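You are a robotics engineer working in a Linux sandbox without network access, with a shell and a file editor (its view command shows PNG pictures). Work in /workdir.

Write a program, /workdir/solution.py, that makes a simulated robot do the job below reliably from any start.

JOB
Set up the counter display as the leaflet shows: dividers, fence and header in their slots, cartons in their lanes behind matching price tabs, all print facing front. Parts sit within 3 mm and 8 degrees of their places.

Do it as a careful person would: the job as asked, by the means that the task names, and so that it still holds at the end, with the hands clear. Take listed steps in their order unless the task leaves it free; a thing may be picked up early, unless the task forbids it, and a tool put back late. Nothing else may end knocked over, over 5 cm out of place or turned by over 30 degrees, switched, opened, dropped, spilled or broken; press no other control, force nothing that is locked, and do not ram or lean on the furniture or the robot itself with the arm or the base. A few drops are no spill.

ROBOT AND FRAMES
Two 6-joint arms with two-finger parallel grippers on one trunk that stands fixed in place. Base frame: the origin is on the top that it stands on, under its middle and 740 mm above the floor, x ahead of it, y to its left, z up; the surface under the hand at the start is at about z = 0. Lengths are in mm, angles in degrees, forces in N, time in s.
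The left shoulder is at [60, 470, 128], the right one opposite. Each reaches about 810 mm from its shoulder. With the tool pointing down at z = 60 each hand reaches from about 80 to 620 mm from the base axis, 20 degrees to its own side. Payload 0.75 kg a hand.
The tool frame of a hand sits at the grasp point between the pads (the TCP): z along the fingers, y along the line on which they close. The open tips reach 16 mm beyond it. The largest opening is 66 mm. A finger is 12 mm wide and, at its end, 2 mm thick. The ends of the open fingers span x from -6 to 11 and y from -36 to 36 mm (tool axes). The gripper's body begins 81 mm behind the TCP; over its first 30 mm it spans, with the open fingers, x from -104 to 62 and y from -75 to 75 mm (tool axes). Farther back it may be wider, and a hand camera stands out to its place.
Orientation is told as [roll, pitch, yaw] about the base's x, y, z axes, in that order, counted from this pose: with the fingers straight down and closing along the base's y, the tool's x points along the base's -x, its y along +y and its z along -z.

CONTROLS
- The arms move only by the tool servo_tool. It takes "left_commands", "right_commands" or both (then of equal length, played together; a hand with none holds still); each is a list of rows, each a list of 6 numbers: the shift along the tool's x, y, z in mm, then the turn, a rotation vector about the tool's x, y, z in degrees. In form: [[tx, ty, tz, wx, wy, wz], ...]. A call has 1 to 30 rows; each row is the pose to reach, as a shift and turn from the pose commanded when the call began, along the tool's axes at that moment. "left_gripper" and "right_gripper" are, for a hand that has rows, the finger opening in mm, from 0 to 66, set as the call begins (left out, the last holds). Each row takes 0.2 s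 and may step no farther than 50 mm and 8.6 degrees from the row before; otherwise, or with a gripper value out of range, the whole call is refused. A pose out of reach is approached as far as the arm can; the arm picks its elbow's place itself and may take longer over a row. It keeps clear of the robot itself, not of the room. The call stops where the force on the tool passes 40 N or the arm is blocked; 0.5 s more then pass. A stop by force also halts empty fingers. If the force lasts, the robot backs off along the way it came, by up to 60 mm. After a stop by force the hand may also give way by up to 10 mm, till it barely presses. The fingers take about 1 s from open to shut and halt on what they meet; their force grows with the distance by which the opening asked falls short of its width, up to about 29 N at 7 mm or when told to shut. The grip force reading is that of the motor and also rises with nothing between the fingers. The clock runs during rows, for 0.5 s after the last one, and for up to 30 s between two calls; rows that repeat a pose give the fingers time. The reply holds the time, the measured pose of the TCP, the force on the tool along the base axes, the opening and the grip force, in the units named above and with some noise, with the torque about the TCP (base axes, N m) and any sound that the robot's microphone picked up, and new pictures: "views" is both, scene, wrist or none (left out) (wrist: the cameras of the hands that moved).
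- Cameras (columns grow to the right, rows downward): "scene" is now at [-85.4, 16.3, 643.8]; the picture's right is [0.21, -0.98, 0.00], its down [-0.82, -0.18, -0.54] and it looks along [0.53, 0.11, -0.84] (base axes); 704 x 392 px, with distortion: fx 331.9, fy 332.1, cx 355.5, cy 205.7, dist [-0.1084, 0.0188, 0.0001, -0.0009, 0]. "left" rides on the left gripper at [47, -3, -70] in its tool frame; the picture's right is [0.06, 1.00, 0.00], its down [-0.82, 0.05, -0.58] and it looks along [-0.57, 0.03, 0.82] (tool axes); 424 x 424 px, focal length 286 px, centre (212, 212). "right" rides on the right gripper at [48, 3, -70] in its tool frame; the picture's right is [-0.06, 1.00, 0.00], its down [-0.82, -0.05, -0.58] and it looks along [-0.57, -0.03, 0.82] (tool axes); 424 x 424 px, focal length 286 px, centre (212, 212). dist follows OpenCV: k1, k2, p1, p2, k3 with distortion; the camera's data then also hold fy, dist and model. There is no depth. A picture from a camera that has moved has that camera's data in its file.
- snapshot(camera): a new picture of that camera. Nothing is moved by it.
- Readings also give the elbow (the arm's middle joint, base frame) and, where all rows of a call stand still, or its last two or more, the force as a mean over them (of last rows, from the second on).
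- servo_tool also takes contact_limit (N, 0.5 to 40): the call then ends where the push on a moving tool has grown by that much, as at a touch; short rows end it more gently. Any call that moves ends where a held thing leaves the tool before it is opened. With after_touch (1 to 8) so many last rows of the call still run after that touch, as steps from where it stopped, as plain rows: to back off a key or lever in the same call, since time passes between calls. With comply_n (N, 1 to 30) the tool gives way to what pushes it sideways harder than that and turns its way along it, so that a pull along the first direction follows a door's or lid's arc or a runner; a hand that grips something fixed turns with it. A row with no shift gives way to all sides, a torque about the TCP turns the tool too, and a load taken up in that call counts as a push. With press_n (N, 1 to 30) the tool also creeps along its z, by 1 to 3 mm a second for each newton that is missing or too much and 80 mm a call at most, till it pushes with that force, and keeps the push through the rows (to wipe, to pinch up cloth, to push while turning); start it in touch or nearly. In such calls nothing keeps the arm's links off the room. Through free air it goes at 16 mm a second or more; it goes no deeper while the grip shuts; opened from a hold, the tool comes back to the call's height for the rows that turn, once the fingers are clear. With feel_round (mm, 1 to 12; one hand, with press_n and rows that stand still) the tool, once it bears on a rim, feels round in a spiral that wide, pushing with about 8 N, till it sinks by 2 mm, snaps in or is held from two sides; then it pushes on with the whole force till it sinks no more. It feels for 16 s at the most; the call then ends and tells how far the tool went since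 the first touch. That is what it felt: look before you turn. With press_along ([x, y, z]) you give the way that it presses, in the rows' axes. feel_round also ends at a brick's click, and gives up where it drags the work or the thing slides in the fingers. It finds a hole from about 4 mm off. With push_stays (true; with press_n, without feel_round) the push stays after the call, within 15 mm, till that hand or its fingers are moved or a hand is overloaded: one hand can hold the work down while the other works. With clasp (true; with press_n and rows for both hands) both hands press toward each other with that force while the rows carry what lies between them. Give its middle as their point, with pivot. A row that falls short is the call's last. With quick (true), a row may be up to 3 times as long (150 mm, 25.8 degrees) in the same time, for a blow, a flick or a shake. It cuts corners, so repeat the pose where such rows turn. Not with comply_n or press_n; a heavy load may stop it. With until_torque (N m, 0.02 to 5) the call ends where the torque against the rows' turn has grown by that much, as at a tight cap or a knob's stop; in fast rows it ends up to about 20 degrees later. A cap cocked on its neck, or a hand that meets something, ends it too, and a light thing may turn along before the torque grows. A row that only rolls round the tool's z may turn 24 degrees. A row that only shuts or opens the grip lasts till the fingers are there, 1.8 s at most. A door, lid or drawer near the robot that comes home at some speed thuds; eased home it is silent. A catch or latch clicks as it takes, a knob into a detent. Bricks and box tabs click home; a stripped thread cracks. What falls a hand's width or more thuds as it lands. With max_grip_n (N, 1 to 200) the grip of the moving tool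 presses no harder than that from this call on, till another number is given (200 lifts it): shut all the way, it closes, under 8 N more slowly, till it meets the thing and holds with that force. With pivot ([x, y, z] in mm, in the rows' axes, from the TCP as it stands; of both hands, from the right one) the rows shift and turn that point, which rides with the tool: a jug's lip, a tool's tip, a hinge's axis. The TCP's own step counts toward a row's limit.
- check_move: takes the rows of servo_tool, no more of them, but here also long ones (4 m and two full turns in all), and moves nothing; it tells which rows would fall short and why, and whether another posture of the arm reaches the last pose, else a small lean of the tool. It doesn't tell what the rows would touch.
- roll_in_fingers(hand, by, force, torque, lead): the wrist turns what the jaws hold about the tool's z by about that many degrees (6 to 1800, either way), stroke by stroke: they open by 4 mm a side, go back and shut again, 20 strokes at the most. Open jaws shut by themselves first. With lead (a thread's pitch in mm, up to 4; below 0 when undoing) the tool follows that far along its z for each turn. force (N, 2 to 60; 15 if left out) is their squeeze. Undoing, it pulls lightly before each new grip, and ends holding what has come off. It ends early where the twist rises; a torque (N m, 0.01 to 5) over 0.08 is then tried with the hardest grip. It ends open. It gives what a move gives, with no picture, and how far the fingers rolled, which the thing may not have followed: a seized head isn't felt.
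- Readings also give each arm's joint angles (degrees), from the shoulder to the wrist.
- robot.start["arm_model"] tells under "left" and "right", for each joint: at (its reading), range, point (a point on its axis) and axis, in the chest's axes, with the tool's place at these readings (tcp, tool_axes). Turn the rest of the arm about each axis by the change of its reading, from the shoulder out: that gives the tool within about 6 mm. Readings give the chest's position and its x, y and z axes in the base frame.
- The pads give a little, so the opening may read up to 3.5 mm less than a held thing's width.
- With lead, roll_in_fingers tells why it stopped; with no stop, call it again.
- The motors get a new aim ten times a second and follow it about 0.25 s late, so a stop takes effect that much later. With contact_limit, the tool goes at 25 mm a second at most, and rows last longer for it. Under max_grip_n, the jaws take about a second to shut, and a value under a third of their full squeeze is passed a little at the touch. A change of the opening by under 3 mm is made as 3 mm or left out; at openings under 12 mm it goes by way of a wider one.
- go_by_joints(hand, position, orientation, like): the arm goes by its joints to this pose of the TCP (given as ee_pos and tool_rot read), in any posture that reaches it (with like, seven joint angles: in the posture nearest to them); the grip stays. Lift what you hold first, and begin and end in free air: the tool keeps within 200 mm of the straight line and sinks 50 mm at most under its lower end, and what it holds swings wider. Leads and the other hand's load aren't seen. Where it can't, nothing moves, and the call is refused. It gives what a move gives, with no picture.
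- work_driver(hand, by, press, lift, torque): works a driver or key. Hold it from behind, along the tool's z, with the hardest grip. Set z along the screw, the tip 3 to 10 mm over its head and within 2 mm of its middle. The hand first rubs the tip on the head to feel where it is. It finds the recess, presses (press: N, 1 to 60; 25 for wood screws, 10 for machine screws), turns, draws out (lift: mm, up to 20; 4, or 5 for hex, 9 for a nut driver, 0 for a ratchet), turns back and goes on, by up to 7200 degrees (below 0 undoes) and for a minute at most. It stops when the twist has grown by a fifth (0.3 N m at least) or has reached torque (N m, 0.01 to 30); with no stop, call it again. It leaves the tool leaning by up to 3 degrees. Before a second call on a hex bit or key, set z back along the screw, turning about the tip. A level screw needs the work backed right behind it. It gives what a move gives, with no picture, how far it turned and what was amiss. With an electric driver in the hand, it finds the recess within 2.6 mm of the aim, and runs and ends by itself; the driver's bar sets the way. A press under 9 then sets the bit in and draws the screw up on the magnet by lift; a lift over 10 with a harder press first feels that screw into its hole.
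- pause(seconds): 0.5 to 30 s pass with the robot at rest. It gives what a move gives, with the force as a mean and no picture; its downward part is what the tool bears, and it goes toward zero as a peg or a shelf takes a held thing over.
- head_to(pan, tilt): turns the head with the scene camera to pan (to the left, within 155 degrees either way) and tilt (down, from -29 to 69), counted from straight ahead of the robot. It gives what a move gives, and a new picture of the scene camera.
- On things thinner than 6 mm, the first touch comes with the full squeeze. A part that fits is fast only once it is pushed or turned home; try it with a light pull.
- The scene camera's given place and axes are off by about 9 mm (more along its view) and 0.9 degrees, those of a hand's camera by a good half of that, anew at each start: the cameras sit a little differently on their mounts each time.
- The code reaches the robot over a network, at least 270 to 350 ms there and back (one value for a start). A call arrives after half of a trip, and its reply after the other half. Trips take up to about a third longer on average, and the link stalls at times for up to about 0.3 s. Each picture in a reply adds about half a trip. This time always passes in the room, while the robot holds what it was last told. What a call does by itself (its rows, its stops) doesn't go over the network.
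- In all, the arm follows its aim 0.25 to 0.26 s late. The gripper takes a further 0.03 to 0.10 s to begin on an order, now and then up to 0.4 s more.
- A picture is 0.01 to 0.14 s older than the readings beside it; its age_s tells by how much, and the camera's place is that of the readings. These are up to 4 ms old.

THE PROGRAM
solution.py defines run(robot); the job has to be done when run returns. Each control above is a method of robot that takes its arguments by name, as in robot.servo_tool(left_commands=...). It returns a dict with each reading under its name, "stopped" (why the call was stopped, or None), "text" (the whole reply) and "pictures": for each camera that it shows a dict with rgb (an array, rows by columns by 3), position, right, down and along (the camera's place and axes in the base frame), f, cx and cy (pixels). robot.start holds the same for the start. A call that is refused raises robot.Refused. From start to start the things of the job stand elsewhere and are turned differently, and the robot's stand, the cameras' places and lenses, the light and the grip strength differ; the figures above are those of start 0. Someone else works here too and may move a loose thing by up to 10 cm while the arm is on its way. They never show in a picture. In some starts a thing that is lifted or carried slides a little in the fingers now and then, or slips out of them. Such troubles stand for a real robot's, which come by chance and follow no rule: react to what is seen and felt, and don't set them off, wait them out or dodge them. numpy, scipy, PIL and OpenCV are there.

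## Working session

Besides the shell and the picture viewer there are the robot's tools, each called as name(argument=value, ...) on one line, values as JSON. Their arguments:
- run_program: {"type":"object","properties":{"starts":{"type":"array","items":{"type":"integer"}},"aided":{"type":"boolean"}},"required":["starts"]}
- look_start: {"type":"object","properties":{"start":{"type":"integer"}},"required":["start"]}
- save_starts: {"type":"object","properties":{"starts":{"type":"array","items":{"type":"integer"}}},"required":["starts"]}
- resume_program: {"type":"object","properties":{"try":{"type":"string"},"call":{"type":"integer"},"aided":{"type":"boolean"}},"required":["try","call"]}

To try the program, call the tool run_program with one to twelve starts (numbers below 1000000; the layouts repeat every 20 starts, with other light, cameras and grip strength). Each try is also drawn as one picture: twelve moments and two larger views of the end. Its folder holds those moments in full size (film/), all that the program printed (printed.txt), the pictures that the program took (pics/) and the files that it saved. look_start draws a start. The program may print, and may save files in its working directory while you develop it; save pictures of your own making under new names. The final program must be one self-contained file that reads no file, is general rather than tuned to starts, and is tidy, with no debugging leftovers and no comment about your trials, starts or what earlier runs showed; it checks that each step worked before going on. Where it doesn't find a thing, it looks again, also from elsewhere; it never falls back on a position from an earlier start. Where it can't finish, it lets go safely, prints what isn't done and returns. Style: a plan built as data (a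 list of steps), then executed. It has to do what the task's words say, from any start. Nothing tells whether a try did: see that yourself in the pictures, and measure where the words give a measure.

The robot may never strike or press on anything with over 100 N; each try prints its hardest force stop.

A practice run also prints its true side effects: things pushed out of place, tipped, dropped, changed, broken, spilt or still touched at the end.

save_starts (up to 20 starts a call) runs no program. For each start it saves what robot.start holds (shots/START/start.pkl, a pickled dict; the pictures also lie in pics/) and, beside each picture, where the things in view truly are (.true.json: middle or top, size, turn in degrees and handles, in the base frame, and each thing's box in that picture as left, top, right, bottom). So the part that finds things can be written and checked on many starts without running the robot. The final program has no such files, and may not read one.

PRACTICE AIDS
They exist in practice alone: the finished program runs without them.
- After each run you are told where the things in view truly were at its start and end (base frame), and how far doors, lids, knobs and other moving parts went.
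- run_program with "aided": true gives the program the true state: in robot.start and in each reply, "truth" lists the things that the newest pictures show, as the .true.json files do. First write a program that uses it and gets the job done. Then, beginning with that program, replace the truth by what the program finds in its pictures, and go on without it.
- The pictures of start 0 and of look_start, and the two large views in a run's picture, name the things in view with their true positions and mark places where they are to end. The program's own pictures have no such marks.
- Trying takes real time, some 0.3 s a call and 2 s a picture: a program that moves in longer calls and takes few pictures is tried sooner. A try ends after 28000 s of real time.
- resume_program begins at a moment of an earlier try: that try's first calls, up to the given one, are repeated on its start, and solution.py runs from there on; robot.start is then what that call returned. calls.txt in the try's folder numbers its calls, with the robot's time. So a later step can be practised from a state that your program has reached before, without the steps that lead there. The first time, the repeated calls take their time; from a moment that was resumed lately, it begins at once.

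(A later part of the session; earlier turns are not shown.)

run_program(starts=[140,141,142,143,144,145,146,147,148,149,150,152])

```text
start 140: the program ran to its end; ended at 536 s after 243 calls; force stops 0; side effects: none; picture: runs/015_start140/film.png
truly, at the start (base frame, mm): lane divider middle [320.0, -165.0, 30.0], turned 0.0 degrees; lane divider middle [320.0, -220.0, 30.0], turned 0.0 degrees; lane divider middle [320.0, -275.0, 30.0], turned 0.0 degrees; lane divider middle [320.0, -330.0, 30.0], turned 0.0 degrees; front fence middle [195.0, -250.0, 30.0], turned -90.0 degrees; header panel middle [441.0, -280.0, 82.0], turned -90.0 degrees; orange price tab middle [190.0, 345.0, 28.0], turned -90.0 degrees; peg carton middle [262.0, 350.0, 41.0], turned -87.0 degrees; peg carton middle [262.0, 262.0, 41.0], turned -92.0 degrees; peg carton middle [262.0, 174.0, 41.0], turned -89.0 degrees; teal price tab middle [190.0, 260.0, 28.0], turned -90.0 degrees; straw carton middle [422.0, 350.0, 60.0], turned -92.0 degrees; straw carton middle [422.0, 262.0, 60.0], turned -89.0 degrees; purple price tab middle [190.0, 175.0, 28.0], turned -90.0 degrees; tea light carton middle [340.0, 350.0, 41.0], turned -89.0 degrees; tea light carton middle [340.0, 262.0, 41.0], turned -87.0 degrees
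truly, at the end (base frame, mm): lane divider middle [295.0, 88.0, 36.0], turned 0.0 degrees; lane divider middle [295.0, 28.0, 36.0], turned 0.0 degrees; lane divider middle [296.0, -17.0, 36.0], turned 0.0 degrees; lane divider middle [295.0, -77.0, 36.0], turned 0.0 degrees; front fence middle [336.0, -239.0, 14.0], turned 91.0 degrees; header panel middle [440.0, -280.0, 82.0], turned -90.0 degrees; orange price tab middle [190.0, 345.0, 28.0], turned -90.0 degrees; peg carton middle [262.0, 350.0, 41.0], turned -87.0 degrees; peg carton middle [262.0, 262.0, 41.0], turned -92.0 degrees; peg carton middle [262.0, 174.0, 41.0], turned -89.0 degrees; teal price tab middle [190.0, 260.0, 28.0], turned -90.0 degrees; straw carton middle [422.0, 350.0, 60.0], turned -92.0 degrees; straw carton middle [422.0, 262.0, 60.0], turned -89.0 degrees; purple price tab middle [190.0, 175.0, 28.0], turned -90.0 degrees; tea light carton middle [340.0, 350.0, 41.0], turned -89.0 degrees; tea light carton middle [340.0, 262.0, 41.0], turned -87.0 degrees
a place is out of the right arm's reach; trying again
a place is out of the right arm's reach; trying again
a place is out of the right arm's reach; trying again
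a place is out of the right arm's reach; trying again
a place is out of the right arm's reach; trying again
a place is out of the right arm's reach; trying again
a place is out of the right arm's reach; trying again
a place is out of the right arm's reach; trying again
a place is out of the right arm's reach; trying again
a place is out of the right arm's reach; trying again
a place is out of the right arm's reach; trying again
a place is out of the right arm's reach; trying again
a place is out of the right arm's reach; trying again
a place is out of the right arm's reach; trying again
a place is out of the right arm's reach; trying again
a place is out of the right arm's reach; trying again
Not done: the fence at x = -81.25, y = 0 in the tray.
Not done: the purple tab at x = -103.3, y = -52.5 in the tray.
Not done: the teal tab at x = -103.3, y = 0 in the tray.
Not done: the orange tab at x = -103.3, y = 52.5 in the tray.
Not done: the tea light carton at x = 41.2, y = -52.5 in the tray.
Not done: the tea light carton at x = -41.2, y = -52.5 in the tray.
Not done: the tea light carton at x = 0, y = -52.5 in the tray.
Not done: the peg carton at x = 41.2, y = 52.5 in the tray.
Not done: the peg carton at x = -41.2, y = 52.5 in the tray.
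Not done: the peg carton at x = 0, y = 52.5 in the tray.
Not done: the straw carton at x = 31.2, y = 0 in the tray.
Not done: the straw carton at x = -29.8, y = 0 in the tray.
Not done: the header at x = 82.3, y = 0 in the tray.
cpu 58 real 636

start 141: the program ran to its end; ended at 1452 s after 680 calls; force stops 0; side effects: none; picture: runs/015_start141/film.png
truly, at the start (base frame, mm): lane divider middle [370.0, -215.0, 30.0], turned 0.0 degrees; lane divider middle [370.0, -270.0, 30.0], turned 0.0 degrees; lane divider middle [370.0, -325.0, 30.0], turned 0.0 degrees; lane divider middle [370.0, -380.0, 30.0], turned 0.0 degrees; front fence middle [245.0, -300.0, 30.0], turned -90.0 degrees; header panel middle [491.0, -330.0, 82.0], turned -90.0 degrees; orange price tab middle [240.0, 295.0, 28.0], turned -90.0 degrees; peg carton middle [312.0, 300.0, 41.0], turned -87.0 degrees; peg carton middle [312.0, 212.0, 41.0], turned -92.0 degrees; peg carton middle [312.0, 124.0, 41.0], turned -89.0 degrees; teal price tab middle [240.0, 210.0, 28.0], turned -90.0 degrees; straw carton middle [472.0, 300.0, 60.0], turned -92.0 degrees; straw carton middle [472.0, 212.0, 60.0], turned -89.0 degrees; purple price tab middle [240.0, 125.0, 28.0], turned -90.0 degrees; tea light carton middle [390.0, 300.0, 41.0], turned -89.0 degrees; tea light carton middle [390.0, 212.0, 41.0], turned -87.0 degrees
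truly, at the end (base frame, mm): lane divider middle [345.0, 38.0, 36.0], turned 0.0 degrees; lane divider middle [345.0, -22.0, 36.0], turned 0.0 degrees; lane divider middle [345.0, -67.0, 36.0], turned 0.0 degrees; lane divider middle [345.0, -127.0, 36.0], turned 0.0 degrees; front fence middle [264.0, -45.0, 36.0], turned -90.0 degrees; header panel middle [426.0, -44.0, 88.0], turned -90.0 degrees; orange price tab middle [242.0, 8.0, 34.0], turned -90.0 degrees; peg carton middle [344.0, 8.0, 47.0], turned -90.0 degrees; peg carton middle [304.0, 8.0, 47.0], turned -90.0 degrees; peg carton middle [386.0, 8.0, 47.0], turned -90.0 degrees; teal price tab middle [242.0, -45.0, 34.0], turned -90.0 degrees; straw carton middle [314.0, -44.0, 66.0], turned -90.0 degrees; straw carton middle [375.0, -45.0, 66.0], turned -90.0 degrees; purple price tab middle [242.0, -98.0, 34.0], turned -90.0 degrees; tea light carton middle [344.0, -97.0, 47.0], turned -90.0 degrees; tea light carton middle [304.0, -97.0, 47.0], turned -90.0 degrees
the tea light carton is not where it was; trying again
cpu 109 real 1430

start 142: the program ran to its end; ended at 1286 s after 620 calls; force stops 0; side effects: none; picture: runs/015_start142/film.png
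truly, at the start (base frame, mm): lane divider middle [370.0, -215.0, 30.0], turned 0.0 degrees; lane divider middle [370.0, -270.0, 30.0], turned 0.0 degrees; lane divider middle [370.0, -325.0, 30.0], turned 0.0 degrees; lane divider middle [370.0, -380.0, 30.0], turned 0.0 degrees; front fence middle [245.0, -300.0, 30.0], turned -90.0 degrees; header panel middle [491.0, -330.0, 82.0], turned -90.0 degrees; orange price tab middle [240.0, 295.0, 28.0], turned -90.0 degrees; peg carton middle [312.0, 300.0, 41.0], turned -87.0 degrees; peg carton middle [312.0, 212.0, 41.0], turned -92.0 degrees; peg carton middle [312.0, 124.0, 41.0], turned -89.0 degrees; teal price tab middle [240.0, 210.0, 28.0], turned -90.0 degrees; straw carton middle [472.0, 300.0, 60.0], turned -92.0 degrees; straw carton middle [472.0, 212.0, 60.0], turned -89.0 degrees; purple price tab middle [240.0, 125.0, 28.0], turned -90.0 degrees; tea light carton middle [390.0, 300.0, 41.0], turned -89.0 degrees; tea light carton middle [390.0, 212.0, 41.0], turned -87.0 degrees
truly, at the end (base frame, mm): lane divider middle [346.0, 38.0, 36.0], turned 0.0 degrees; lane divider middle [346.0, -22.0, 36.0], turned 0.0 degrees; lane divider middle [346.0, -67.0, 36.0], turned 0.0 degrees; lane divider middle [346.0, -128.0, 36.0], turned 0.0 degrees; front fence middle [264.0, -44.0, 36.0], turned -90.0 degrees; header panel middle [427.0, -45.0, 88.0], turned -90.0 degrees; orange price tab middle [241.0, 7.0, 34.0], turned -90.0 degrees; peg carton middle [344.0, 7.0, 47.0], turned -90.0 degrees; peg carton middle [304.0, 7.0, 47.0], turned -90.0 degrees; peg carton middle [385.0, 8.0, 47.0], turned -90.0 degrees; teal price tab middle [242.0, -45.0, 34.0], turned -90.0 degrees; straw carton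 middle [314.0, -45.0, 66.0], turned -90.0 degrees; straw carton middle [375.0, -45.0, 66.0], turned -89.0 degrees; purple price tab middle [242.0, -97.0, 34.0], turned -89.0 degrees; tea light carton middle [346.0, -98.0, 47.0], turned -89.0 degrees; tea light carton middle [304.0, -98.0, 47.0], turned -90.0 degrees
cpu 94 real 1228

start 143: the program ran to its end; ended at 467 s after 204 calls; force stops 0; side effects: none; picture: runs/015_start143/film.png
truly, at the start (base frame, mm): lane divider middle [370.0, -215.0, 30.0], turned 0.0 degrees; lane divider middle [370.0, -270.0, 30.0], turned 0.0 degrees; lane divider middle [370.0, -325.0, 30.0], turned 0.0 degrees; lane divider middle [370.0, -380.0, 30.0], turned 0.0 degrees; front fence middle [245.0, -300.0, 30.0], turned -90.0 degrees; header panel middle [491.0, -330.0, 82.0], turned -90.0 degrees; orange price tab middle [240.0, 295.0, 28.0], turned -90.0 degrees; peg carton middle [312.0, 300.0, 41.0], turned -87.0 degrees; peg carton middle [312.0, 212.0, 41.0], turned -92.0 degrees; peg carton middle [292.0, 121.0, 41.0], turned 124.0 degrees; teal price tab middle [240.0, 210.0, 28.0], turned -90.0 degrees; straw carton middle [472.0, 300.0, 60.0], turned -92.0 degrees; straw carton middle [472.0, 212.0, 60.0], turned -89.0 degrees; purple price tab middle [240.0, 125.0, 28.0], turned -90.0 degrees; tea light carton middle [390.0, 300.0, 41.0], turned -89.0 degrees; tea light carton middle [390.0, 212.0, 41.0], turned -87.0 degrees
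truly, at the end (base frame, mm): lane divider middle [345.0, 37.0, 36.0], turned 0.0 degrees; lane divider middle [345.0, -22.0, 36.0], turned 0.0 degrees; lane divider middle [382.0, -168.0, 17.0], turned 0.0 degrees; lane divider middle [370.0, -380.0, 30.0], turned 0.0 degrees; front fence middle [245.0, -300.0, 30.0], turned -90.0 degrees; header panel middle [491.0, -330.0, 82.0], turned -90.0 degrees; orange price tab middle [240.0, 295.0, 28.0], turned -90.0 degrees; peg carton middle [312.0, 300.0, 41.0], turned -87.0 degrees; peg carton middle [312.0, 212.0, 41.0], turned -92.0 degrees; peg carton middle [292.0, 121.0, 41.0], turned 124.0 degrees; teal price tab middle [240.0, 210.0, 28.0], turned -90.0 degrees; straw carton middle [472.0, 300.0, 60.0], turned -92.0 degrees; straw carton middle [472.0, 212.0, 60.0], turned -89.0 degrees; purple price tab middle [240.0, 125.0, 28.0], turned -90.0 degrees; tea light carton middle [390.0, 300.0, 41.0], turned -89.0 degrees; tea light carton middle [390.0, 212.0, 41.0], turned -87.0 degrees
the divider slipped out of the fingers; trying again
the divider is not where it was; trying again
the divider is not where it was; trying again
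the divider is not where it was; trying again
the fingers did not close on the divider; trying again
the divider is not where it was; trying again
the divider is not where it was; trying again
the fingers did not close on the divider; trying again
the divider is not where it was; trying again
the divider is not where it was; trying again
the fingers did not close on the divider; trying again
the divider is not where it was; trying again
the divider is not where it was; trying again
the fingers did not close on the divider; trying again
the divider is not where it was; trying again
the divider is not where it was; trying again
Not done: the divider at x = 0, y = -22.5 in the tray.
Not done: the divider at x = 0, y = -82.5 in the tray.
Not done: the fence at x = -81.25, y = 0 in the tray.
Not done: the purple tab at x = -103.3, y = -52.5 in the tray.
Not done: the teal tab at x = -103.3, y = 0 in the tray.
Not done: the orange tab at x = -103.3, y = 52.5 in the tray.
Not done: the tea light carton at x = 41.2, y = -52.5 in the tray.
Not done: the tea light carton at x = -41.2, y = -52.5 in the tray.
Not done: the tea light carton at x = 0, y = -52.5 in the tray.
Not done: the peg carton at x = 41.2, y = 52.5 in the tray.
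Not done: the peg carton at x = -41.2, y = 52.5 in the tray.
Not done: the peg carton at x = 0, y = 52.5 in the tray.
Not done: the straw carton at x = 31.2, y = 0 in the tray.
Not done: the straw carton at x = -29.8, y = 0 in the tray.
Not done: the header at x = 82.3, y = 0 in the tray.
cpu 55 real 400

start 144: the program ran to its end; ended at 2288 s after 1152 calls; force stops 0; side effects: none; picture: runs/015_start144/film.png
truly, at the start (base frame, mm): lane divider middle [370.0, -215.0, 30.0], turned 0.0 degrees; lane divider middle [370.0, -270.0, 30.0], turned 0.0 degrees; lane divider middle [370.0, -325.0, 30.0], turned 0.0 degrees; lane divider middle [370.0, -380.0, 30.0], turned 0.0 degrees; front fence middle [245.0, -300.0, 30.0], turned -90.0 degrees; header panel middle [493.0, -330.0, 82.0], turned -90.0 degrees; orange price tab middle [240.0, 295.0, 28.0], turned -90.0 degrees; peg carton middle [310.0, 309.0, 41.0], turned 87.0 degrees; peg carton middle [312.0, 212.0, 41.0], turned -92.0 degrees; peg carton middle [312.0, 124.0, 41.0], turned -89.0 degrees; teal price tab middle [240.0, 210.0, 28.0], turned -90.0 degrees; straw carton middle [472.0, 300.0, 60.0], turned -92.0 degrees; straw carton middle [472.0, 212.0, 60.0], turned -89.0 degrees; purple price tab middle [240.0, 125.0, 28.0], turned -90.0 degrees; tea light carton middle [390.0, 300.0, 41.0], turned -89.0 degrees; tea light carton middle [390.0, 212.0, 41.0], turned -87.0 degrees
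truly, at the end (base frame, mm): lane divider middle [345.0, 38.0, 36.0], turned 0.0 degrees; lane divider middle [345.0, -22.0, 36.0], turned 0.0 degrees; front fence middle [264.0, -45.0, 36.0], turned -90.0 degrees; header panel middle [495.0, -330.0, 82.0], turned -90.0 degrees; orange price tab middle [242.0, 7.0, 34.0], turned -90.0 degrees; peg carton middle [345.0, 7.0, 47.0], turned -90.0 degrees; peg carton middle [304.0, 7.0, 47.0], turned -90.0 degrees; peg carton middle [385.0, 7.0, 47.0], turned -90.0 degrees; teal price tab middle [242.0, -45.0, 34.0], turned -90.0 degrees; straw carton middle [313.0, -47.0, 75.0], turned -89.0 degrees; straw carton middle [378.0, -46.0, 67.0], turned -89.0 degrees; purple price tab middle [242.0, -97.0, 34.0], turned -90.0 degrees; tea light carton middle [345.0, -99.0, 47.0], turned -90.0 degrees; tea light carton middle [304.0, -98.0, 47.0], turned -90.0 degrees; tea light carton middle [386.0, -97.0, 47.0], turned -90.0 degrees; blue t-shirt middle [365.0, 549.0, 28.0], its own corners (two of the hem, then the upper outer ends) [[302.0, 567.0, 2.0], [331.0, 480.0, 2.0], [361.0, 453.0, 1.0], [321.0, 631.0, 1.0]], the middle of its top edge [465.0, 528.0, 2.0], 20% lying open
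the tea light carton slipped out of the fingers; trying again
the tea light carton slipped out of the fingers; trying again
the straw carton is off its place; trying again
the straw carton is not where it was; trying again
no straw carton was found; trying again
no straw carton was found; trying again
no straw carton was found; trying again
no straw carton was found; trying again
no straw carton was found; trying again
no straw carton was found; trying again
no straw carton was found; trying again
no straw carton was found; trying again
no straw carton was found; trying again
no straw carton was found; trying again
no straw carton was found; trying again
no straw carton was found; trying again
no straw carton was found; trying again
no straw carton was found; trying again
Not done: the straw carton at x = -29.8, y = 0 in the tray.
Not done: the header at x = 82.3, y = 0 in the tray.
cpu 134 real 1918

start 145: the program ran to its end; ended at 2360 s after 1004 calls; force stops 0; side effects: none; picture: runs/015_start145/film.png
truly, at the start (base frame, mm): lane divider middle [370.0, -215.0, 30.0], turned 0.0 degrees; lane divider middle [370.0, -270.0, 30.0], turned 0.0 degrees; lane divider middle [370.0, -325.0, 30.0], turned 0.0 degrees; lane divider middle [370.0, -380.0, 30.0], turned 0.0 degrees; front fence middle [245.0, -300.0, 30.0], turned -90.0 degrees; header panel middle [491.0, -330.0, 82.0], turned -90.0 degrees; orange price tab middle [240.0, 295.0, 28.0], turned -90.0 degrees; peg carton middle [312.0, 300.0, 41.0], turned -87.0 degrees; peg carton middle [312.0, 212.0, 41.0], turned -92.0 degrees; peg carton middle [301.0, 126.0, 41.0], turned 29.0 degrees; teal price tab middle [240.0, 210.0, 28.0], turned -90.0 degrees; straw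 carton middle [472.0, 300.0, 60.0], turned -92.0 degrees; straw carton middle [472.0, 212.0, 60.0], turned -89.0 degrees; purple price tab middle [240.0, 125.0, 28.0], turned -90.0 degrees; tea light carton middle [390.0, 300.0, 41.0], turned -89.0 degrees; tea light carton middle [390.0, 212.0, 41.0], turned -87.0 degrees
truly, at the end (base frame, mm): lane divider middle [344.0, 37.0, 36.0], turned 0.0 degrees; lane divider middle [344.0, -22.0, 36.0], turned 0.0 degrees; lane divider middle [344.0, -68.0, 36.0], turned 0.0 degrees; front fence middle [263.0, -45.0, 36.0], turned -90.0 degrees; header panel middle [425.0, -45.0, 88.0], turned -90.0 degrees; orange price tab middle [240.0, 7.0, 34.0], turned -90.0 degrees; peg carton middle [342.0, 9.0, 47.0], turned -90.0 degrees; peg carton middle [302.0, 8.0, 47.0], turned -90.0 degrees; peg carton middle [384.0, 9.0, 47.0], turned -90.0 degrees; teal price tab middle [241.0, -46.0, 34.0], turned -90.0 degrees; straw carton middle [314.0, -46.0, 66.0], turned -90.0 degrees; straw carton middle [374.0, -46.0, 66.0], turned -89.0 degrees; purple price tab middle [240.0, -98.0, 34.0], turned -90.0 degrees; tea light carton middle [344.0, -98.0, 47.0], turned -90.0 degrees; tea light carton middle [302.0, -98.0, 47.0], turned -90.0 degrees; tea light carton middle [384.0, -99.0, 47.0], turned -90.0 degrees
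the tea light carton slipped out of the fingers; trying again
the straw carton could not be made out in its place; trying again
the straw carton is not where it was; trying again
the straw carton could not be made out in its place; trying again
the straw carton is not where it was; trying again
the straw carton is not where it was; trying again
the straw carton is not where it was; trying again
the straw carton is not where it was; trying again
cpu 152 real 2100

start 146: the program ran to its end; ended at 1348 s after 624 calls; force stops 0; side effects: none; picture: runs/015_start146/film.png
truly, at the start (base frame, mm): lane divider middle [370.0, -215.0, 30.0], turned 0.0 degrees; lane divider middle [370.0, -270.0, 30.0], turned 0.0 degrees; lane divider middle [370.0, -325.0, 30.0], turned 0.0 degrees; lane divider middle [370.0, -380.0, 30.0], turned 0.0 degrees; front fence middle [245.0, -300.0, 30.0], turned -90.0 degrees; header panel middle [491.0, -330.0, 82.0], turned -90.0 degrees; orange price tab middle [240.0, 295.0, 28.0], turned -90.0 degrees; peg carton middle [312.0, 300.0, 41.0], turned -87.0 degrees; peg carton middle [312.0, 212.0, 41.0], turned -92.0 degrees; peg carton middle [312.0, 124.0, 41.0], turned -89.0 degrees; teal price tab middle [240.0, 210.0, 28.0], turned -90.0 degrees; straw carton middle [472.0, 300.0, 60.0], turned -92.0 degrees; straw carton middle [472.0, 212.0, 60.0], turned -89.0 degrees; purple price tab middle [240.0, 125.0, 28.0], turned -90.0 degrees; tea light carton middle [390.0, 300.0, 41.0], turned -89.0 degrees; tea light carton middle [390.0, 212.0, 41.0], turned -87.0 degrees
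truly, at the end (base frame, mm): lane divider middle [345.0, 38.0, 36.0], turned 0.0 degrees; lane divider middle [346.0, -22.0, 36.0], turned 0.0 degrees; lane divider middle [345.0, -68.0, 36.0], turned 0.0 degrees; lane divider middle [345.0, -127.0, 36.0], turned 0.0 degrees; front fence middle [264.0, -44.0, 36.0], turned -90.0 degrees; header panel middle [428.0, -45.0, 88.0], turned -90.0 degrees; orange price tab middle [241.0, 7.0, 34.0], turned -90.0 degrees; peg carton middle [344.0, 8.0, 47.0], turned -90.0 degrees; peg carton middle [304.0, 8.0, 47.0], turned -90.0 degrees; peg carton middle [385.0, 8.0, 47.0], turned -90.0 degrees; teal price tab middle [242.0, -45.0, 34.0], turned -90.0 degrees; straw carton middle [314.0, -47.0, 66.0], turned -90.0 degrees; straw carton middle [376.0, -45.0, 66.0], turned -90.0 degrees; purple price tab middle [243.0, -97.0, 34.0], turned -90.0 degrees; tea light carton middle [344.0, -97.0, 47.0], turned -91.0 degrees; tea light carton middle [304.0, -96.0, 47.0], turned -90.0 degrees
cpu 92 real 1306

start 147: the program ran to its end; ended at 1589 s after 754 calls; force stops 0; side effects: none; picture: runs/015_start147/film.png
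truly, at the start (base frame, mm): lane divider middle [370.0, -215.0, 30.0], turned 0.0 degrees; lane divider middle [370.0, -270.0, 30.0], turned 0.0 degrees; lane divider middle [370.0, -325.0, 30.0], turned 0.0 degrees; lane divider middle [370.0, -380.0, 30.0], turned 0.0 degrees; front fence middle [245.0, -300.0, 30.0], turned -90.0 degrees; header panel middle [491.0, -330.0, 82.0], turned -90.0 degrees; orange price tab middle [240.0, 295.0, 28.0], turned -90.0 degrees; peg carton middle [312.0, 300.0, 41.0], turned -87.0 degrees; peg carton middle [312.0, 212.0, 41.0], turned -92.0 degrees; peg carton middle [312.0, 124.0, 41.0], turned -89.0 degrees; teal price tab middle [240.0, 210.0, 28.0], turned -90.0 degrees; straw carton middle [472.0, 300.0, 60.0], turned -92.0 degrees; straw carton middle [472.0, 212.0, 60.0], turned -89.0 degrees; purple price tab middle [240.0, 125.0, 28.0], turned -90.0 degrees; tea light carton middle [390.0, 300.0, 41.0], turned -89.0 degrees; tea light carton middle [390.0, 212.0, 41.0], turned -87.0 degrees
truly, at the end (base frame, mm): lane divider middle [345.0, 38.0, 36.0], turned 0.0 degrees; lane divider middle [346.0, -22.0, 36.0], turned 0.0 degrees; lane divider middle [345.0, -68.0, 36.0], turned 0.0 degrees; lane divider middle [346.0, -127.0, 36.0], turned 0.0 degrees; front fence middle [264.0, -45.0, 36.0], turned -90.0 degrees; header panel middle [426.0, -44.0, 88.0], turned -90.0 degrees; orange price tab middle [242.0, 8.0, 34.0], turned -90.0 degrees; peg carton middle [344.0, 7.0, 47.0], turned -90.0 degrees; peg carton middle [304.0, 8.0, 47.0], turned -90.0 degrees; peg carton middle [386.0, 7.0, 47.0], turned -90.0 degrees; teal price tab middle [242.0, -45.0, 34.0], turned -90.0 degrees; straw carton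 middle [314.0, -47.0, 66.0], turned -90.0 degrees; straw carton middle [375.0, -45.0, 66.0], turned -90.0 degrees; purple price tab middle [242.0, -98.0, 34.0], turned -90.0 degrees; tea light carton middle [345.0, -97.0, 47.0], turned -90.0 degrees; tea light carton middle [304.0, -97.0, 47.0], turned -90.0 degrees
the header would not go in; trying again
cpu 116 real 1607

start 148: the program ran to its end; ended at 1905 s after 847 calls; force stops 0; side effects: none; picture: runs/015_start148/film.png
truly, at the start (base frame, mm): lane divider middle [370.0, -215.0, 30.0], turned 0.0 degrees; lane divider middle [370.0, -270.0, 30.0], turned 0.0 degrees; lane divider middle [370.0, -325.0, 30.0], turned 0.0 degrees; lane divider middle [370.0, -380.0, 30.0], turned 0.0 degrees; front fence middle [245.0, -300.0, 30.0], turned -90.0 degrees; header panel middle [491.0, -330.0, 82.0], turned -90.0 degrees; orange price tab middle [240.0, 295.0, 28.0], turned -90.0 degrees; peg carton middle [312.0, 300.0, 41.0], turned -87.0 degrees; peg carton middle [312.0, 212.0, 41.0], turned -92.0 degrees; peg carton middle [312.0, 124.0, 41.0], turned -89.0 degrees; teal price tab middle [240.0, 210.0, 28.0], turned -90.0 degrees; straw carton middle [472.0, 300.0, 60.0], turned -92.0 degrees; straw carton middle [472.0, 212.0, 60.0], turned -89.0 degrees; purple price tab middle [240.0, 125.0, 28.0], turned -90.0 degrees; tea light carton middle [390.0, 300.0, 41.0], turned -89.0 degrees; tea light carton middle [390.0, 212.0, 41.0], turned -87.0 degrees
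truly, at the end (base frame, mm): lane divider middle [345.0, 38.0, 36.0], turned 0.0 degrees; lane divider middle [345.0, -23.0, 36.0], turned 0.0 degrees; lane divider middle [344.0, -68.0, 36.0], turned 0.0 degrees; lane divider middle [344.0, -129.0, 36.0], turned 0.0 degrees; front fence middle [263.0, -45.0, 36.0], turned -90.0 degrees; header panel middle [427.0, -45.0, 88.0], turned -90.0 degrees; orange price tab middle [241.0, 8.0, 34.0], turned -90.0 degrees; peg carton middle [343.0, 7.0, 47.0], turned -90.0 degrees; peg carton middle [303.0, 8.0, 47.0], turned -90.0 degrees; peg carton middle [384.0, 7.0, 47.0], turned -90.0 degrees; teal price tab middle [240.0, -46.0, 34.0], turned -90.0 degrees; straw carton middle [316.0, -45.0, 66.0], turned -91.0 degrees; straw carton middle [375.0, -46.0, 66.0], turned -91.0 degrees; purple price tab middle [241.0, -98.0, 34.0], turned -90.0 degrees; tea light carton middle [344.0, -98.0, 47.0], turned -90.0 degrees; tea light carton middle [303.0, -98.0, 47.0], turned -90.0 degrees
the left hand met something on its way down; trying again
the straw carton is not where it was; trying again
the straw carton is off its place; trying again
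the header is off its place; trying again
the header is off its place; trying again
the header is off its place; trying again
cpu 123 real 1881

start 149: the program ran to its end; ended at 872 s after 368 calls; force stops 0; side effects: none; picture: runs/015_start149/film.png
truly, at the start (base frame, mm): lane divider middle [320.0, -165.0, 30.0], turned 0.0 degrees; lane divider middle [320.0, -220.0, 30.0], turned 0.0 degrees; lane divider middle [320.0, -275.0, 30.0], turned 0.0 degrees; lane divider middle [320.0, -330.0, 30.0], turned 0.0 degrees; front fence middle [195.0, -250.0, 30.0], turned -90.0 degrees; header panel middle [441.0, -280.0, 82.0], turned -90.0 degrees; orange price tab middle [190.0, 345.0, 28.0], turned -90.0 degrees; peg carton middle [262.0, 350.0, 41.0], turned -87.0 degrees; peg carton middle [262.0, 262.0, 41.0], turned -92.0 degrees; peg carton middle [262.0, 174.0, 41.0], turned -89.0 degrees; teal price tab middle [190.0, 260.0, 28.0], turned -90.0 degrees; straw carton middle [422.0, 350.0, 60.0], turned -92.0 degrees; straw carton middle [422.0, 262.0, 60.0], turned -89.0 degrees; purple price tab middle [190.0, 175.0, 28.0], turned -90.0 degrees; tea light carton middle [340.0, 350.0, 41.0], turned -89.0 degrees; tea light carton middle [345.0, 254.0, 41.0], turned -73.0 degrees
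truly, at the end (base frame, mm): lane divider middle [295.0, 88.0, 36.0], turned 0.0 degrees; lane divider middle [295.0, 27.0, 36.0], turned 0.0 degrees; lane divider middle [295.0, -17.0, 36.0], turned 0.0 degrees; lane divider middle [295.0, -78.0, 36.0], turned 0.0 degrees; front fence middle [214.0, 5.0, 36.0], turned -90.0 degrees; header panel middle [440.0, -280.0, 82.0], turned -90.0 degrees; orange price tab middle [191.0, 57.0, 34.0], turned -90.0 degrees; peg carton middle [262.0, 350.0, 41.0], turned -87.0 degrees; peg carton middle [262.0, 262.0, 41.0], turned -92.0 degrees; peg carton middle [262.0, 174.0, 41.0], turned -89.0 degrees; teal price tab middle [192.0, 4.0, 34.0], turned -90.0 degrees; straw carton middle [422.0, 350.0, 60.0], turned -92.0 degrees; straw carton middle [422.0, 262.0, 60.0], turned -89.0 degrees; purple price tab middle [192.0, -48.0, 34.0], turned -90.0 degrees; tea light carton middle [340.0, 350.0, 41.0], turned -89.0 degrees; tea light carton middle [345.0, 254.0, 41.0], turned -73.0 degrees
the tea light carton slipped out of the fingers; trying again
the tea light carton slipped out of the fingers; trying again
no way to grip the fallen tea light carton; trying again
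no way to grip the fallen tea light carton; trying again
no way to grip the fallen tea light carton; trying again
no way to grip the fallen tea light carton; trying again
no way to grip the fallen tea light carton; trying again
no way to grip the fallen tea light carton; trying again
no way to grip the fallen tea light carton; trying again
no way to grip the fallen tea light carton; trying again
no way to grip the fallen tea light carton; trying again
no way to grip the fallen tea light carton; trying again
no way to grip the fallen tea light carton; trying again
no way to grip the fallen tea light carton; trying again
no way to grip the fallen tea light carton; trying again
no way to grip the fallen tea light carton; trying again
Not done: the tea light carton at x = 41.2, y = -52.5 in the tray.
Not done: the tea light carton at x = -41.2, y = -52.5 in the tray.
Not done: the tea light carton at x = 0, y = -52.5 in the tray.
Not done: the peg carton at x = 41.2, y = 52.5 in the tray.
Not done: the peg carton at x = -41.2, y = 52.5 in the tray.
Not done: the peg carton at x = 0, y = 52.5 in the tray.
Not done: the straw carton at x = 31.2, y = 0 in the tray.
Not done: the straw carton at x = -29.8, y = 0 in the tray.
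Not done: the header at x = 82.3, y = 0 in the tray.
cpu 104 real 849

start 150: the program ran to its end; ended at 1091 s after 448 calls; force stops 0; side effects: none; picture: runs/015_start150/film.png
truly, at the start (base frame, mm): lane divider middle [370.0, -215.0, 30.0], turned 0.0 degrees; lane divider middle [370.0, -270.0, 30.0], turned 0.0 degrees; lane divider middle [370.0, -325.0, 30.0], turned 0.0 degrees; lane divider middle [370.0, -380.0, 30.0], turned 0.0 degrees; front fence middle [245.0, -300.0, 30.0], turned -90.0 degrees; header panel middle [491.0, -330.0, 82.0], turned -90.0 degrees; orange price tab middle [240.0, 295.0, 28.0], turned -90.0 degrees; peg carton middle [312.0, 300.0, 41.0], turned -87.0 degrees; peg carton middle [312.0, 212.0, 41.0], turned -92.0 degrees; peg carton middle [312.0, 124.0, 41.0], turned -89.0 degrees; teal price tab middle [240.0, 210.0, 28.0], turned -90.0 degrees; straw carton middle [472.0, 300.0, 60.0], turned -92.0 degrees; straw carton middle [472.0, 212.0, 60.0], turned -89.0 degrees; purple price tab middle [240.0, 125.0, 28.0], turned -90.0 degrees; tea light carton middle [390.0, 300.0, 41.0], turned -89.0 degrees; tea light carton middle [390.0, 212.0, 41.0], turned -87.0 degrees
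truly, at the end (base frame, mm): lane divider middle [344.0, 38.0, 36.0], turned 0.0 degrees; lane divider middle [345.0, -22.0, 36.0], turned 0.0 degrees; lane divider middle [345.0, -67.0, 36.0], turned 0.0 degrees; lane divider middle [345.0, -128.0, 36.0], turned 0.0 degrees; front fence middle [264.0, -45.0, 36.0], turned -90.0 degrees; header panel middle [490.0, -330.0, 82.0], turned -90.0 degrees; orange price tab middle [242.0, 7.0, 34.0], turned -90.0 degrees; peg carton middle [312.0, 300.0, 41.0], turned -87.0 degrees; peg carton middle [312.0, 212.0, 41.0], turned -92.0 degrees; peg carton middle [312.0, 124.0, 41.0], turned -89.0 degrees; teal price tab middle [242.0, -45.0, 34.0], turned -90.0 degrees; straw carton middle [472.0, 300.0, 60.0], turned -92.0 degrees; straw carton middle [472.0, 212.0, 60.0], turned -89.0 degrees; purple price tab middle [241.0, -97.0, 34.0], turned -90.0 degrees; tea light carton middle [390.0, 300.0, 41.0], turned -89.0 degrees; tea light carton middle [386.0, -97.0, 47.0], turned -89.0 degrees
the tea light carton is not where it was; trying again
the tea light carton could not be made out in its place; trying again
the tea light carton is not where it was; trying again
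no way to grip the fallen tea light carton; trying again
no way to grip the fallen tea light carton; trying again
no way to grip the fallen tea light carton; trying again
no way to grip the fallen tea light carton; trying again
no way to grip the fallen tea light carton; trying again
no way to grip the fallen tea light carton; trying again
no way to grip the fallen tea light carton; trying again
no way to grip the fallen tea light carton; trying again
no way to grip the fallen tea light carton; trying again
no way to grip the fallen tea light carton; trying again
no way to grip the fallen tea light carton; trying again
no way to grip the fallen tea light carton; trying again
no way to grip the fallen tea light carton; trying again
no way to grip the fallen tea light carton; trying again
Not done: the tea light carton at x = -41.2, y = -52.5 in the tray.
Not done: the tea light carton at x = 0, y = -52.5 in the tray.
Not done: the peg carton at x = 41.2, y = 52.5 in the tray.
Not done: the peg carton at x = -41.2, y = 52.5 in the tray.
Not done: the peg carton at x = 0, y = 52.5 in the tray.
Not done: the straw carton at x = 31.2, y = 0 in the tray.
Not done: the straw carton at x = -29.8, y = 0 in the tray.
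Not done: the header at x = 82.3, y = 0 in the tray.
cpu 213 real 1147

start 152: the program ran to its end; ended at 1484 s after 706 calls; force stops 0; side effects: none; picture: runs/015_start152/film.png
truly, at the start (base frame, mm): lane divider middle [370.0, -265.0, 30.0], turned 0.0 degrees; lane divider middle [370.0, -320.0, 30.0], turned 0.0 degrees; lane divider middle [370.0, -375.0, 30.0], turned 0.0 degrees; lane divider middle [370.0, -430.0, 30.0], turned 0.0 degrees; front fence middle [245.0, -350.0, 30.0], turned -90.0 degrees; header panel middle [494.0, -380.0, 82.0], turned -90.0 degrees; orange price tab middle [240.0, 245.0, 28.0], turned -90.0 degrees; peg carton middle [318.0, 259.0, 41.0], turned 95.0 degrees; peg carton middle [307.0, 176.0, 41.0], turned 10.0 degrees; peg carton middle [312.0, 74.0, 41.0], turned -89.0 degrees; teal price tab middle [240.0, 160.0, 28.0], turned -90.0 degrees; straw carton middle [472.0, 250.0, 60.0], turned -92.0 degrees; straw carton middle [472.0, 162.0, 60.0], turned -89.0 degrees; purple price tab middle [240.0, 75.0, 28.0], turned -90.0 degrees; tea light carton middle [390.0, 250.0, 41.0], turned -89.0 degrees; tea light carton middle [390.0, 162.0, 41.0], turned -87.0 degrees
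truly, at the end (base frame, mm): lane divider middle [345.0, -12.0, 36.0], turned 0.0 degrees; lane divider middle [346.0, -72.0, 36.0], turned 0.0 degrees; lane divider middle [346.0, -118.0, 36.0], turned 0.0 degrees; lane divider middle [346.0, -178.0, 36.0], turned 0.0 degrees; front fence middle [265.0, -94.0, 36.0], turned -90.0 degrees; header panel middle [427.0, -94.0, 88.0], turned -90.0 degrees; orange price tab middle [242.0, -43.0, 34.0], turned -90.0 degrees; peg carton middle [345.0, -42.0, 47.0], turned -90.0 degrees; peg carton middle [304.0, -41.0, 47.0], turned -90.0 degrees; peg carton middle [386.0, -41.0, 47.0], turned -90.0 degrees; teal price tab middle [242.0, -95.0, 34.0], turned -90.0 degrees; straw carton middle [315.0, -95.0, 66.0], turned -90.0 degrees; straw carton middle [377.0, -94.0, 66.0], turned -90.0 degrees; purple price tab middle [242.0, -147.0, 34.0], turned -91.0 degrees; tea light carton middle [345.0, -148.0, 47.0], turned -90.0 degrees; tea light carton middle [304.0, -148.0, 47.0], turned -90.0 degrees
cpu 104 real 1463
```

```bash
cd /workdir/dev; ./tr 15.140 170 | awk '/PLACED 3/{f=1} f' | head -40; echo ------; ./tr 15.143 170 | awk '/PLACED 1/{f=1} f' | head -40
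```

```text
[168 361s] PLACED 3 divider [0.2 0.0 0.0 0.0 0.3 -0.0]
[171 371s] #104 body tray_in tray 0.8 270 moved [0.2 -0.0 0. 0. -0. -0.1] at [288.2 6.0 17.6 0. -0. 0.]
[171 371s] LEG fence ('right', 'final', 11, 'yaw 90 tilt -0') cpu 32
[173 378s] #105 body locate fence 0.9 187 moved [-0.8 1.1 -0.1 0.1 0.6 0.1] at [-99.5 -256.3 12.2 -0.1 -0.6 -0.0]
[175 381s] #106 body locate fence 0.5 105 moved [0.4 0.0 -0.0 0.0 0.0 0.1] at [-100.0 -256.4 12.2 -0.1 -0.6 0.1]
[181 390s] settle right [0.0 0.3 -0.1 0.1 -0.0 0.0]
[183 394s] glide right [0.0 -1.1 -0.0 0.0 -0.2 0.4] F [-0.8 0.9 -2.5]
[187 406s] #107 cam sight 0.6 216 [-0.2 -0.4 0.3 -0.2 0.0 -0.0]
[188 406s] #108 cam sight 0.7 252 [0.3 0.3 0.0 0.1 0.1 0.0]
[188 406s] #109 body measure fence 0.7 213 moved [0.0 0.0 -1.5 0.1 -0.6 0.0] at [-80.7 0.0 45.1 -0.1 -0.1 0.1]
[189 408s] settle right [0.5 0.2 -1.2 -0.2 -0.0 -0.0]
[190 415s] feel right [0.3 0.0 -0.1 -0.1 0.0 -0.2] F [0.7 0.5 3.8]
[191 415s] #110 cam sight 0.5 207 [0.1 -0.1 0.1 -0.3 0.0 -0.0]
[192 415s] #111 cam sight 0.8 197 [-0.2 0.0 -0.3 -0.0 0.1 0.0]
[192 415s] #112 body measure fence 0.7 210 moved [0.6 -0.0 -0.5 0.0 -4.0 0.0] at [-80.6 0.9 32.1 3.8 0.1 -0.3]
[194 425s] feel right [0.7 1.7 1.8 0.7 -0.2 -0.0] F [-1.7 -2.6 2.3]
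[195 425s] #113 cam sight 0.5 202 [-0.2 -0.4 0.3 -0.3 -0.0 -0.0]
[196 425s] #114 cam sight 0.8 197 [0.1 0.0 -0.2 -0.0 0. -0.0]
[196 425s] #115 body tray_in tray 0.8 289 moved [-0.1 -0.2 -0. 0. -0. -0.0] at [287.8 5.8 17.6 0. -0. 0.0]
[196 425s] #116 body measure fence 0.8 237 moved [0.8 0.0 -0.1 0.0 -2.1 0.1] at [-80.0 1.5 33.5 2.9 -0.1 -0.2]
[198 435s] feel right [-0.5 1.1 0.0 0.5 -0.0 0.0] F [-1.6 -4.1 0.1]
[199 435s] #117 cam sight 0.6 211 [0.0 0.0 -0.1 -0.1 -0.0 0.0]
[200 435s] #118 cam sight 0.8 207 [0.0 0.0 -0.0 -0. 0. 0.0]
[200 435s] #119 body measure fence 0.7 227 moved [0.5 -0.0 -0.4 0.0 -2.7 -0.1] at [-80.5 1.0 32.6 3.2 -0.1 -0.0]
[202 444s] feel right [-0.1 1.0 -2.1 0.2 -0.1 0.2] F [-1.2 -6.1 -1.2]
[203 444s] #120 cam sight 0.5 216 [0.2 -0.0 -0.1 0.1 0.0 0.0]
[204 444s] #121 cam sight 0.8 198 [0.0 -0.1 0. -0.0 -0.0 -0.0]
[204 444s] #122 body tray_in tray 0.8 282 moved [0.0 -0.0 -0. -0. 0. -0.0] at [287.9 5.7 17.6 -0. 0. 0.0]
[204 444s] #123 body measure fence 0.7 212 moved [0.7 0.1 -0.1 0.0 -5.7 -0.3] at [-82.3 1.2 29.6 5.9 -0.3 0.5]
[205 452s] feel right [-1.7 4.6 1.7 1.1 -0.3 0.0] F [-0.1 -0.8 -0.2]
[206 452s] #124 cam sight 0.5 247 [-0.0 0.0 0.1 -0. -0.0 0.0]
[207 452s] #125 cam sight 0.8 194 [-0. -0.1 0.0 0.0 -0. 0.0]
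[207 452s] #126 body tray_in tray 0.8 274 moved [0.3 0.3 -0. -0. -0. 0.0] at [288.2 6.0 17.6 -0. -0. 0.0]
[207 452s] #127 body measure fence 0.8 236 moved [-0.0 0.0 -0.3 0.0 -1.6 0.2] at [-83.1 4.7 33.6 2.8 -0.4 -0.2]
[208 455s] glide right [-0.8 0.4 -2.9 -0.2 -0.0 0.3] F [-0.4 0.1 -2.2]
[209 455s] #128 cam sight 0.6 253 [-0.2 -0.4 -0. -0.0 -0.0 -0.0]
[210 455s] #129 cam sight 0.8 254 [-0.0 -0.0 -0.0 0. 0.0 -0.0]
[210 455s] #130 body tray_in tray 0.8 373 moved [0.0 0.0 0. -0. 0. 0.0] at [288.2 6.1 17.6 -0. 0. 0.0]
[210 455s] #131 body measure fence 0.7 208 moved [0.4 -0.0 0.1 0.0 -0.3 -0.] at [-83.1 5.4 45.1 2.9 -0.6 0.0]
[212 459s] settle right [0.2 0.3 -0.5 -0.0 -0.1 0.0]
------
[80 184s] PLACED 1 divider [-0.5 0.2 -0.2 -0.2 0.3 0.2]
[83 195s] #56 body tray_in tray 0.8 380 moved [-0.1 -0.0 -0. 0. -0. -0.0] at [335.8 -54.0 17.6 0. -0. -0.0]
[83 195s] LEG divider ('right', 'final', 6, 'yaw -90 tilt -20') cpu 21
[85 201s] #57 body locate divider 0.9 143 moved [-0.5 1.6 -0.2 -0.1 0.7 -0.5] at [24.7 -279.8 12.2 0.7 -0.4 89.7]
[87 204s] #58 body locate divider 0.9 136 moved [0.5 0.2 0.0 0.0 -0.0 0.2] at [24.9 -280.3 12.2 0.7 -0.4 90.0]
[90 211s] settle right [0.0 -0.1 0.2 -0.1 0.0 -0.1]
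[92 215s] glide right [-1.3 -0.1 -0.3 0.0 -0.0 0.2] F [-0.1 -0.6 -2.7]
[93 219s] REPLY {'stopped': 'stopped in row 11 (right hand): the held thing left the tool; the commanded pose is now the measured one', 'stopped in row 11 (right hand)': 
[93 219s] SETBACK the divider slipped out of the fingers
[97 227s] #59 body tray_in tray 0.8 359 moved [-0.1 0.0 -0. 0. -0. 0.] at [335.9 -54.0 17.6 0. -0. 0.0]
[97 227s] LEG divider ('right', 'final', 0, 'yaw -90 tilt -0') cpu 23
[99 233s] #60 body locate divider 0.1 13 moved [11.2 -11.1 0.0 -0.0 0.4 -1.1] at [6.2 -75.2 18.4 -0.0 0.3 89.2]
[99 233s] FORGET divider [353.2 -117.9 35.9] lose
[99 233s] SETBACK the divider is not where it was
[102 240s] #61 body tray_in tray 0.8 367 moved [-0.1 0.0 -0. 0. -0. -0.0] at [335.8 -54.0 17.6 0. -0. -0.0]
[102 240s] #62 body add divider 0.3 17 moved [-3.7 5.0 -0. -0. 0. -2.5] at [22.1 -130.2 12.4 -0. -0. 90.4]
[102 240s] LEG divider ('right', 'final', 0, 'yaw -90 tilt -0') cpu 26
[104 245s] #63 body locate divider 0.2 47 moved [-4.8 2.7 -0. -0. -0.1 -0.5] at [24.9 -125.2 12.4 -0.0 0.0 89.8]
[104 245s] FORGET divider [358.1 -184.2 30.] lose
[104 245s] SETBACK the divider is not where it was
[107 252s] #64 body tray_in tray 0.8 366 moved [-0.1 0.0 -0. 0. -0. -0.0] at [335.8 -54.0 17.6 0. -0. -0.0]
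[107 252s] #65 body add divider 0.3 19 moved [-3.7 5.1 -0. -0. -0. -2.7] at [22.0 -130.1 12.4 -0. -0. 90.2]
[107 252s] LEG divider ('right', 'final', 0, 'yaw -90 tilt -0') cpu 28
[109 258s] #66 body locate divider 0.2 51 moved [-4.7 8.9 -0. 0. 0.2 -0.3] at [30.9 -125.4 12.4 0.1 -0.1 89.9]
[109 258s] FORGET divider [358.0 -184.2 30.] lose
[109 258s] SETBACK the divider is not where it was
[112 265s] #67 body tray_in tray 0.8 360 moved [-0.1 0.0 -0. 0. -0. -0.] at [335.9 -54.0 17.6 0. -0. 0.]
[112 265s] #68 body add divider 0.3 18 moved [-3.7 4.9 -0. -0. -0. -2.7] at [22.2 -130.1 12.4 -0. -0. 90.2]
[112 265s] LEG divider ('right', 'final', 0, 'yaw -90 tilt -0') cpu 30
[114 271s] #69 body locate divider 0.5 115 moved [12.0 5.8 -0. -0.0 9.1 -0.3] at [28.0 -142.2 12.4 7.1 -7.1 89.6]
[116 273s] #70 body locate divider 0.4 71 moved [-2.4 -0.0 -0.0 -0. -0.0 0.0] at [28.0 -139.8 12.7 7.1 -7.0 89.7]
[121 282s] settle right [0.2 0.1 0.0 0.1 -0.0 -0.2]
[122 283s] SETBACK the fingers did not close on the divider
[126 291s] #71 body tray_in tray 0.8 365 moved [-0.1 0.0 -0. 0. -0. -0.0] at [335.8 -54.0 17.6 0. -0. -0.]
[126 291s] FORGET divider [364.1 -193.8 30.3] survey
[126 291s] #72 body add divider 0.3 17 moved [-3.7 4.6 -0. -0. 0. -2.4] at [22.5 -130.2 12.4 -0. -0. 90.5]
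[126 291s] LEG divider ('right', 'final', 0, 'yaw -90 tilt -0') cpu 33
[128 297s] #73 body locate divider 0.2 46 moved [-4.1 2.4 -0.0 -0.0 -0.1 -0.5] at [25.0 -126.1 12.3 -0.1 0.1 89.9]
[128 297s] FORGET divider [358.5 -184.2 30.] lose
[128 297s] SETBACK the divider is not where it was
```

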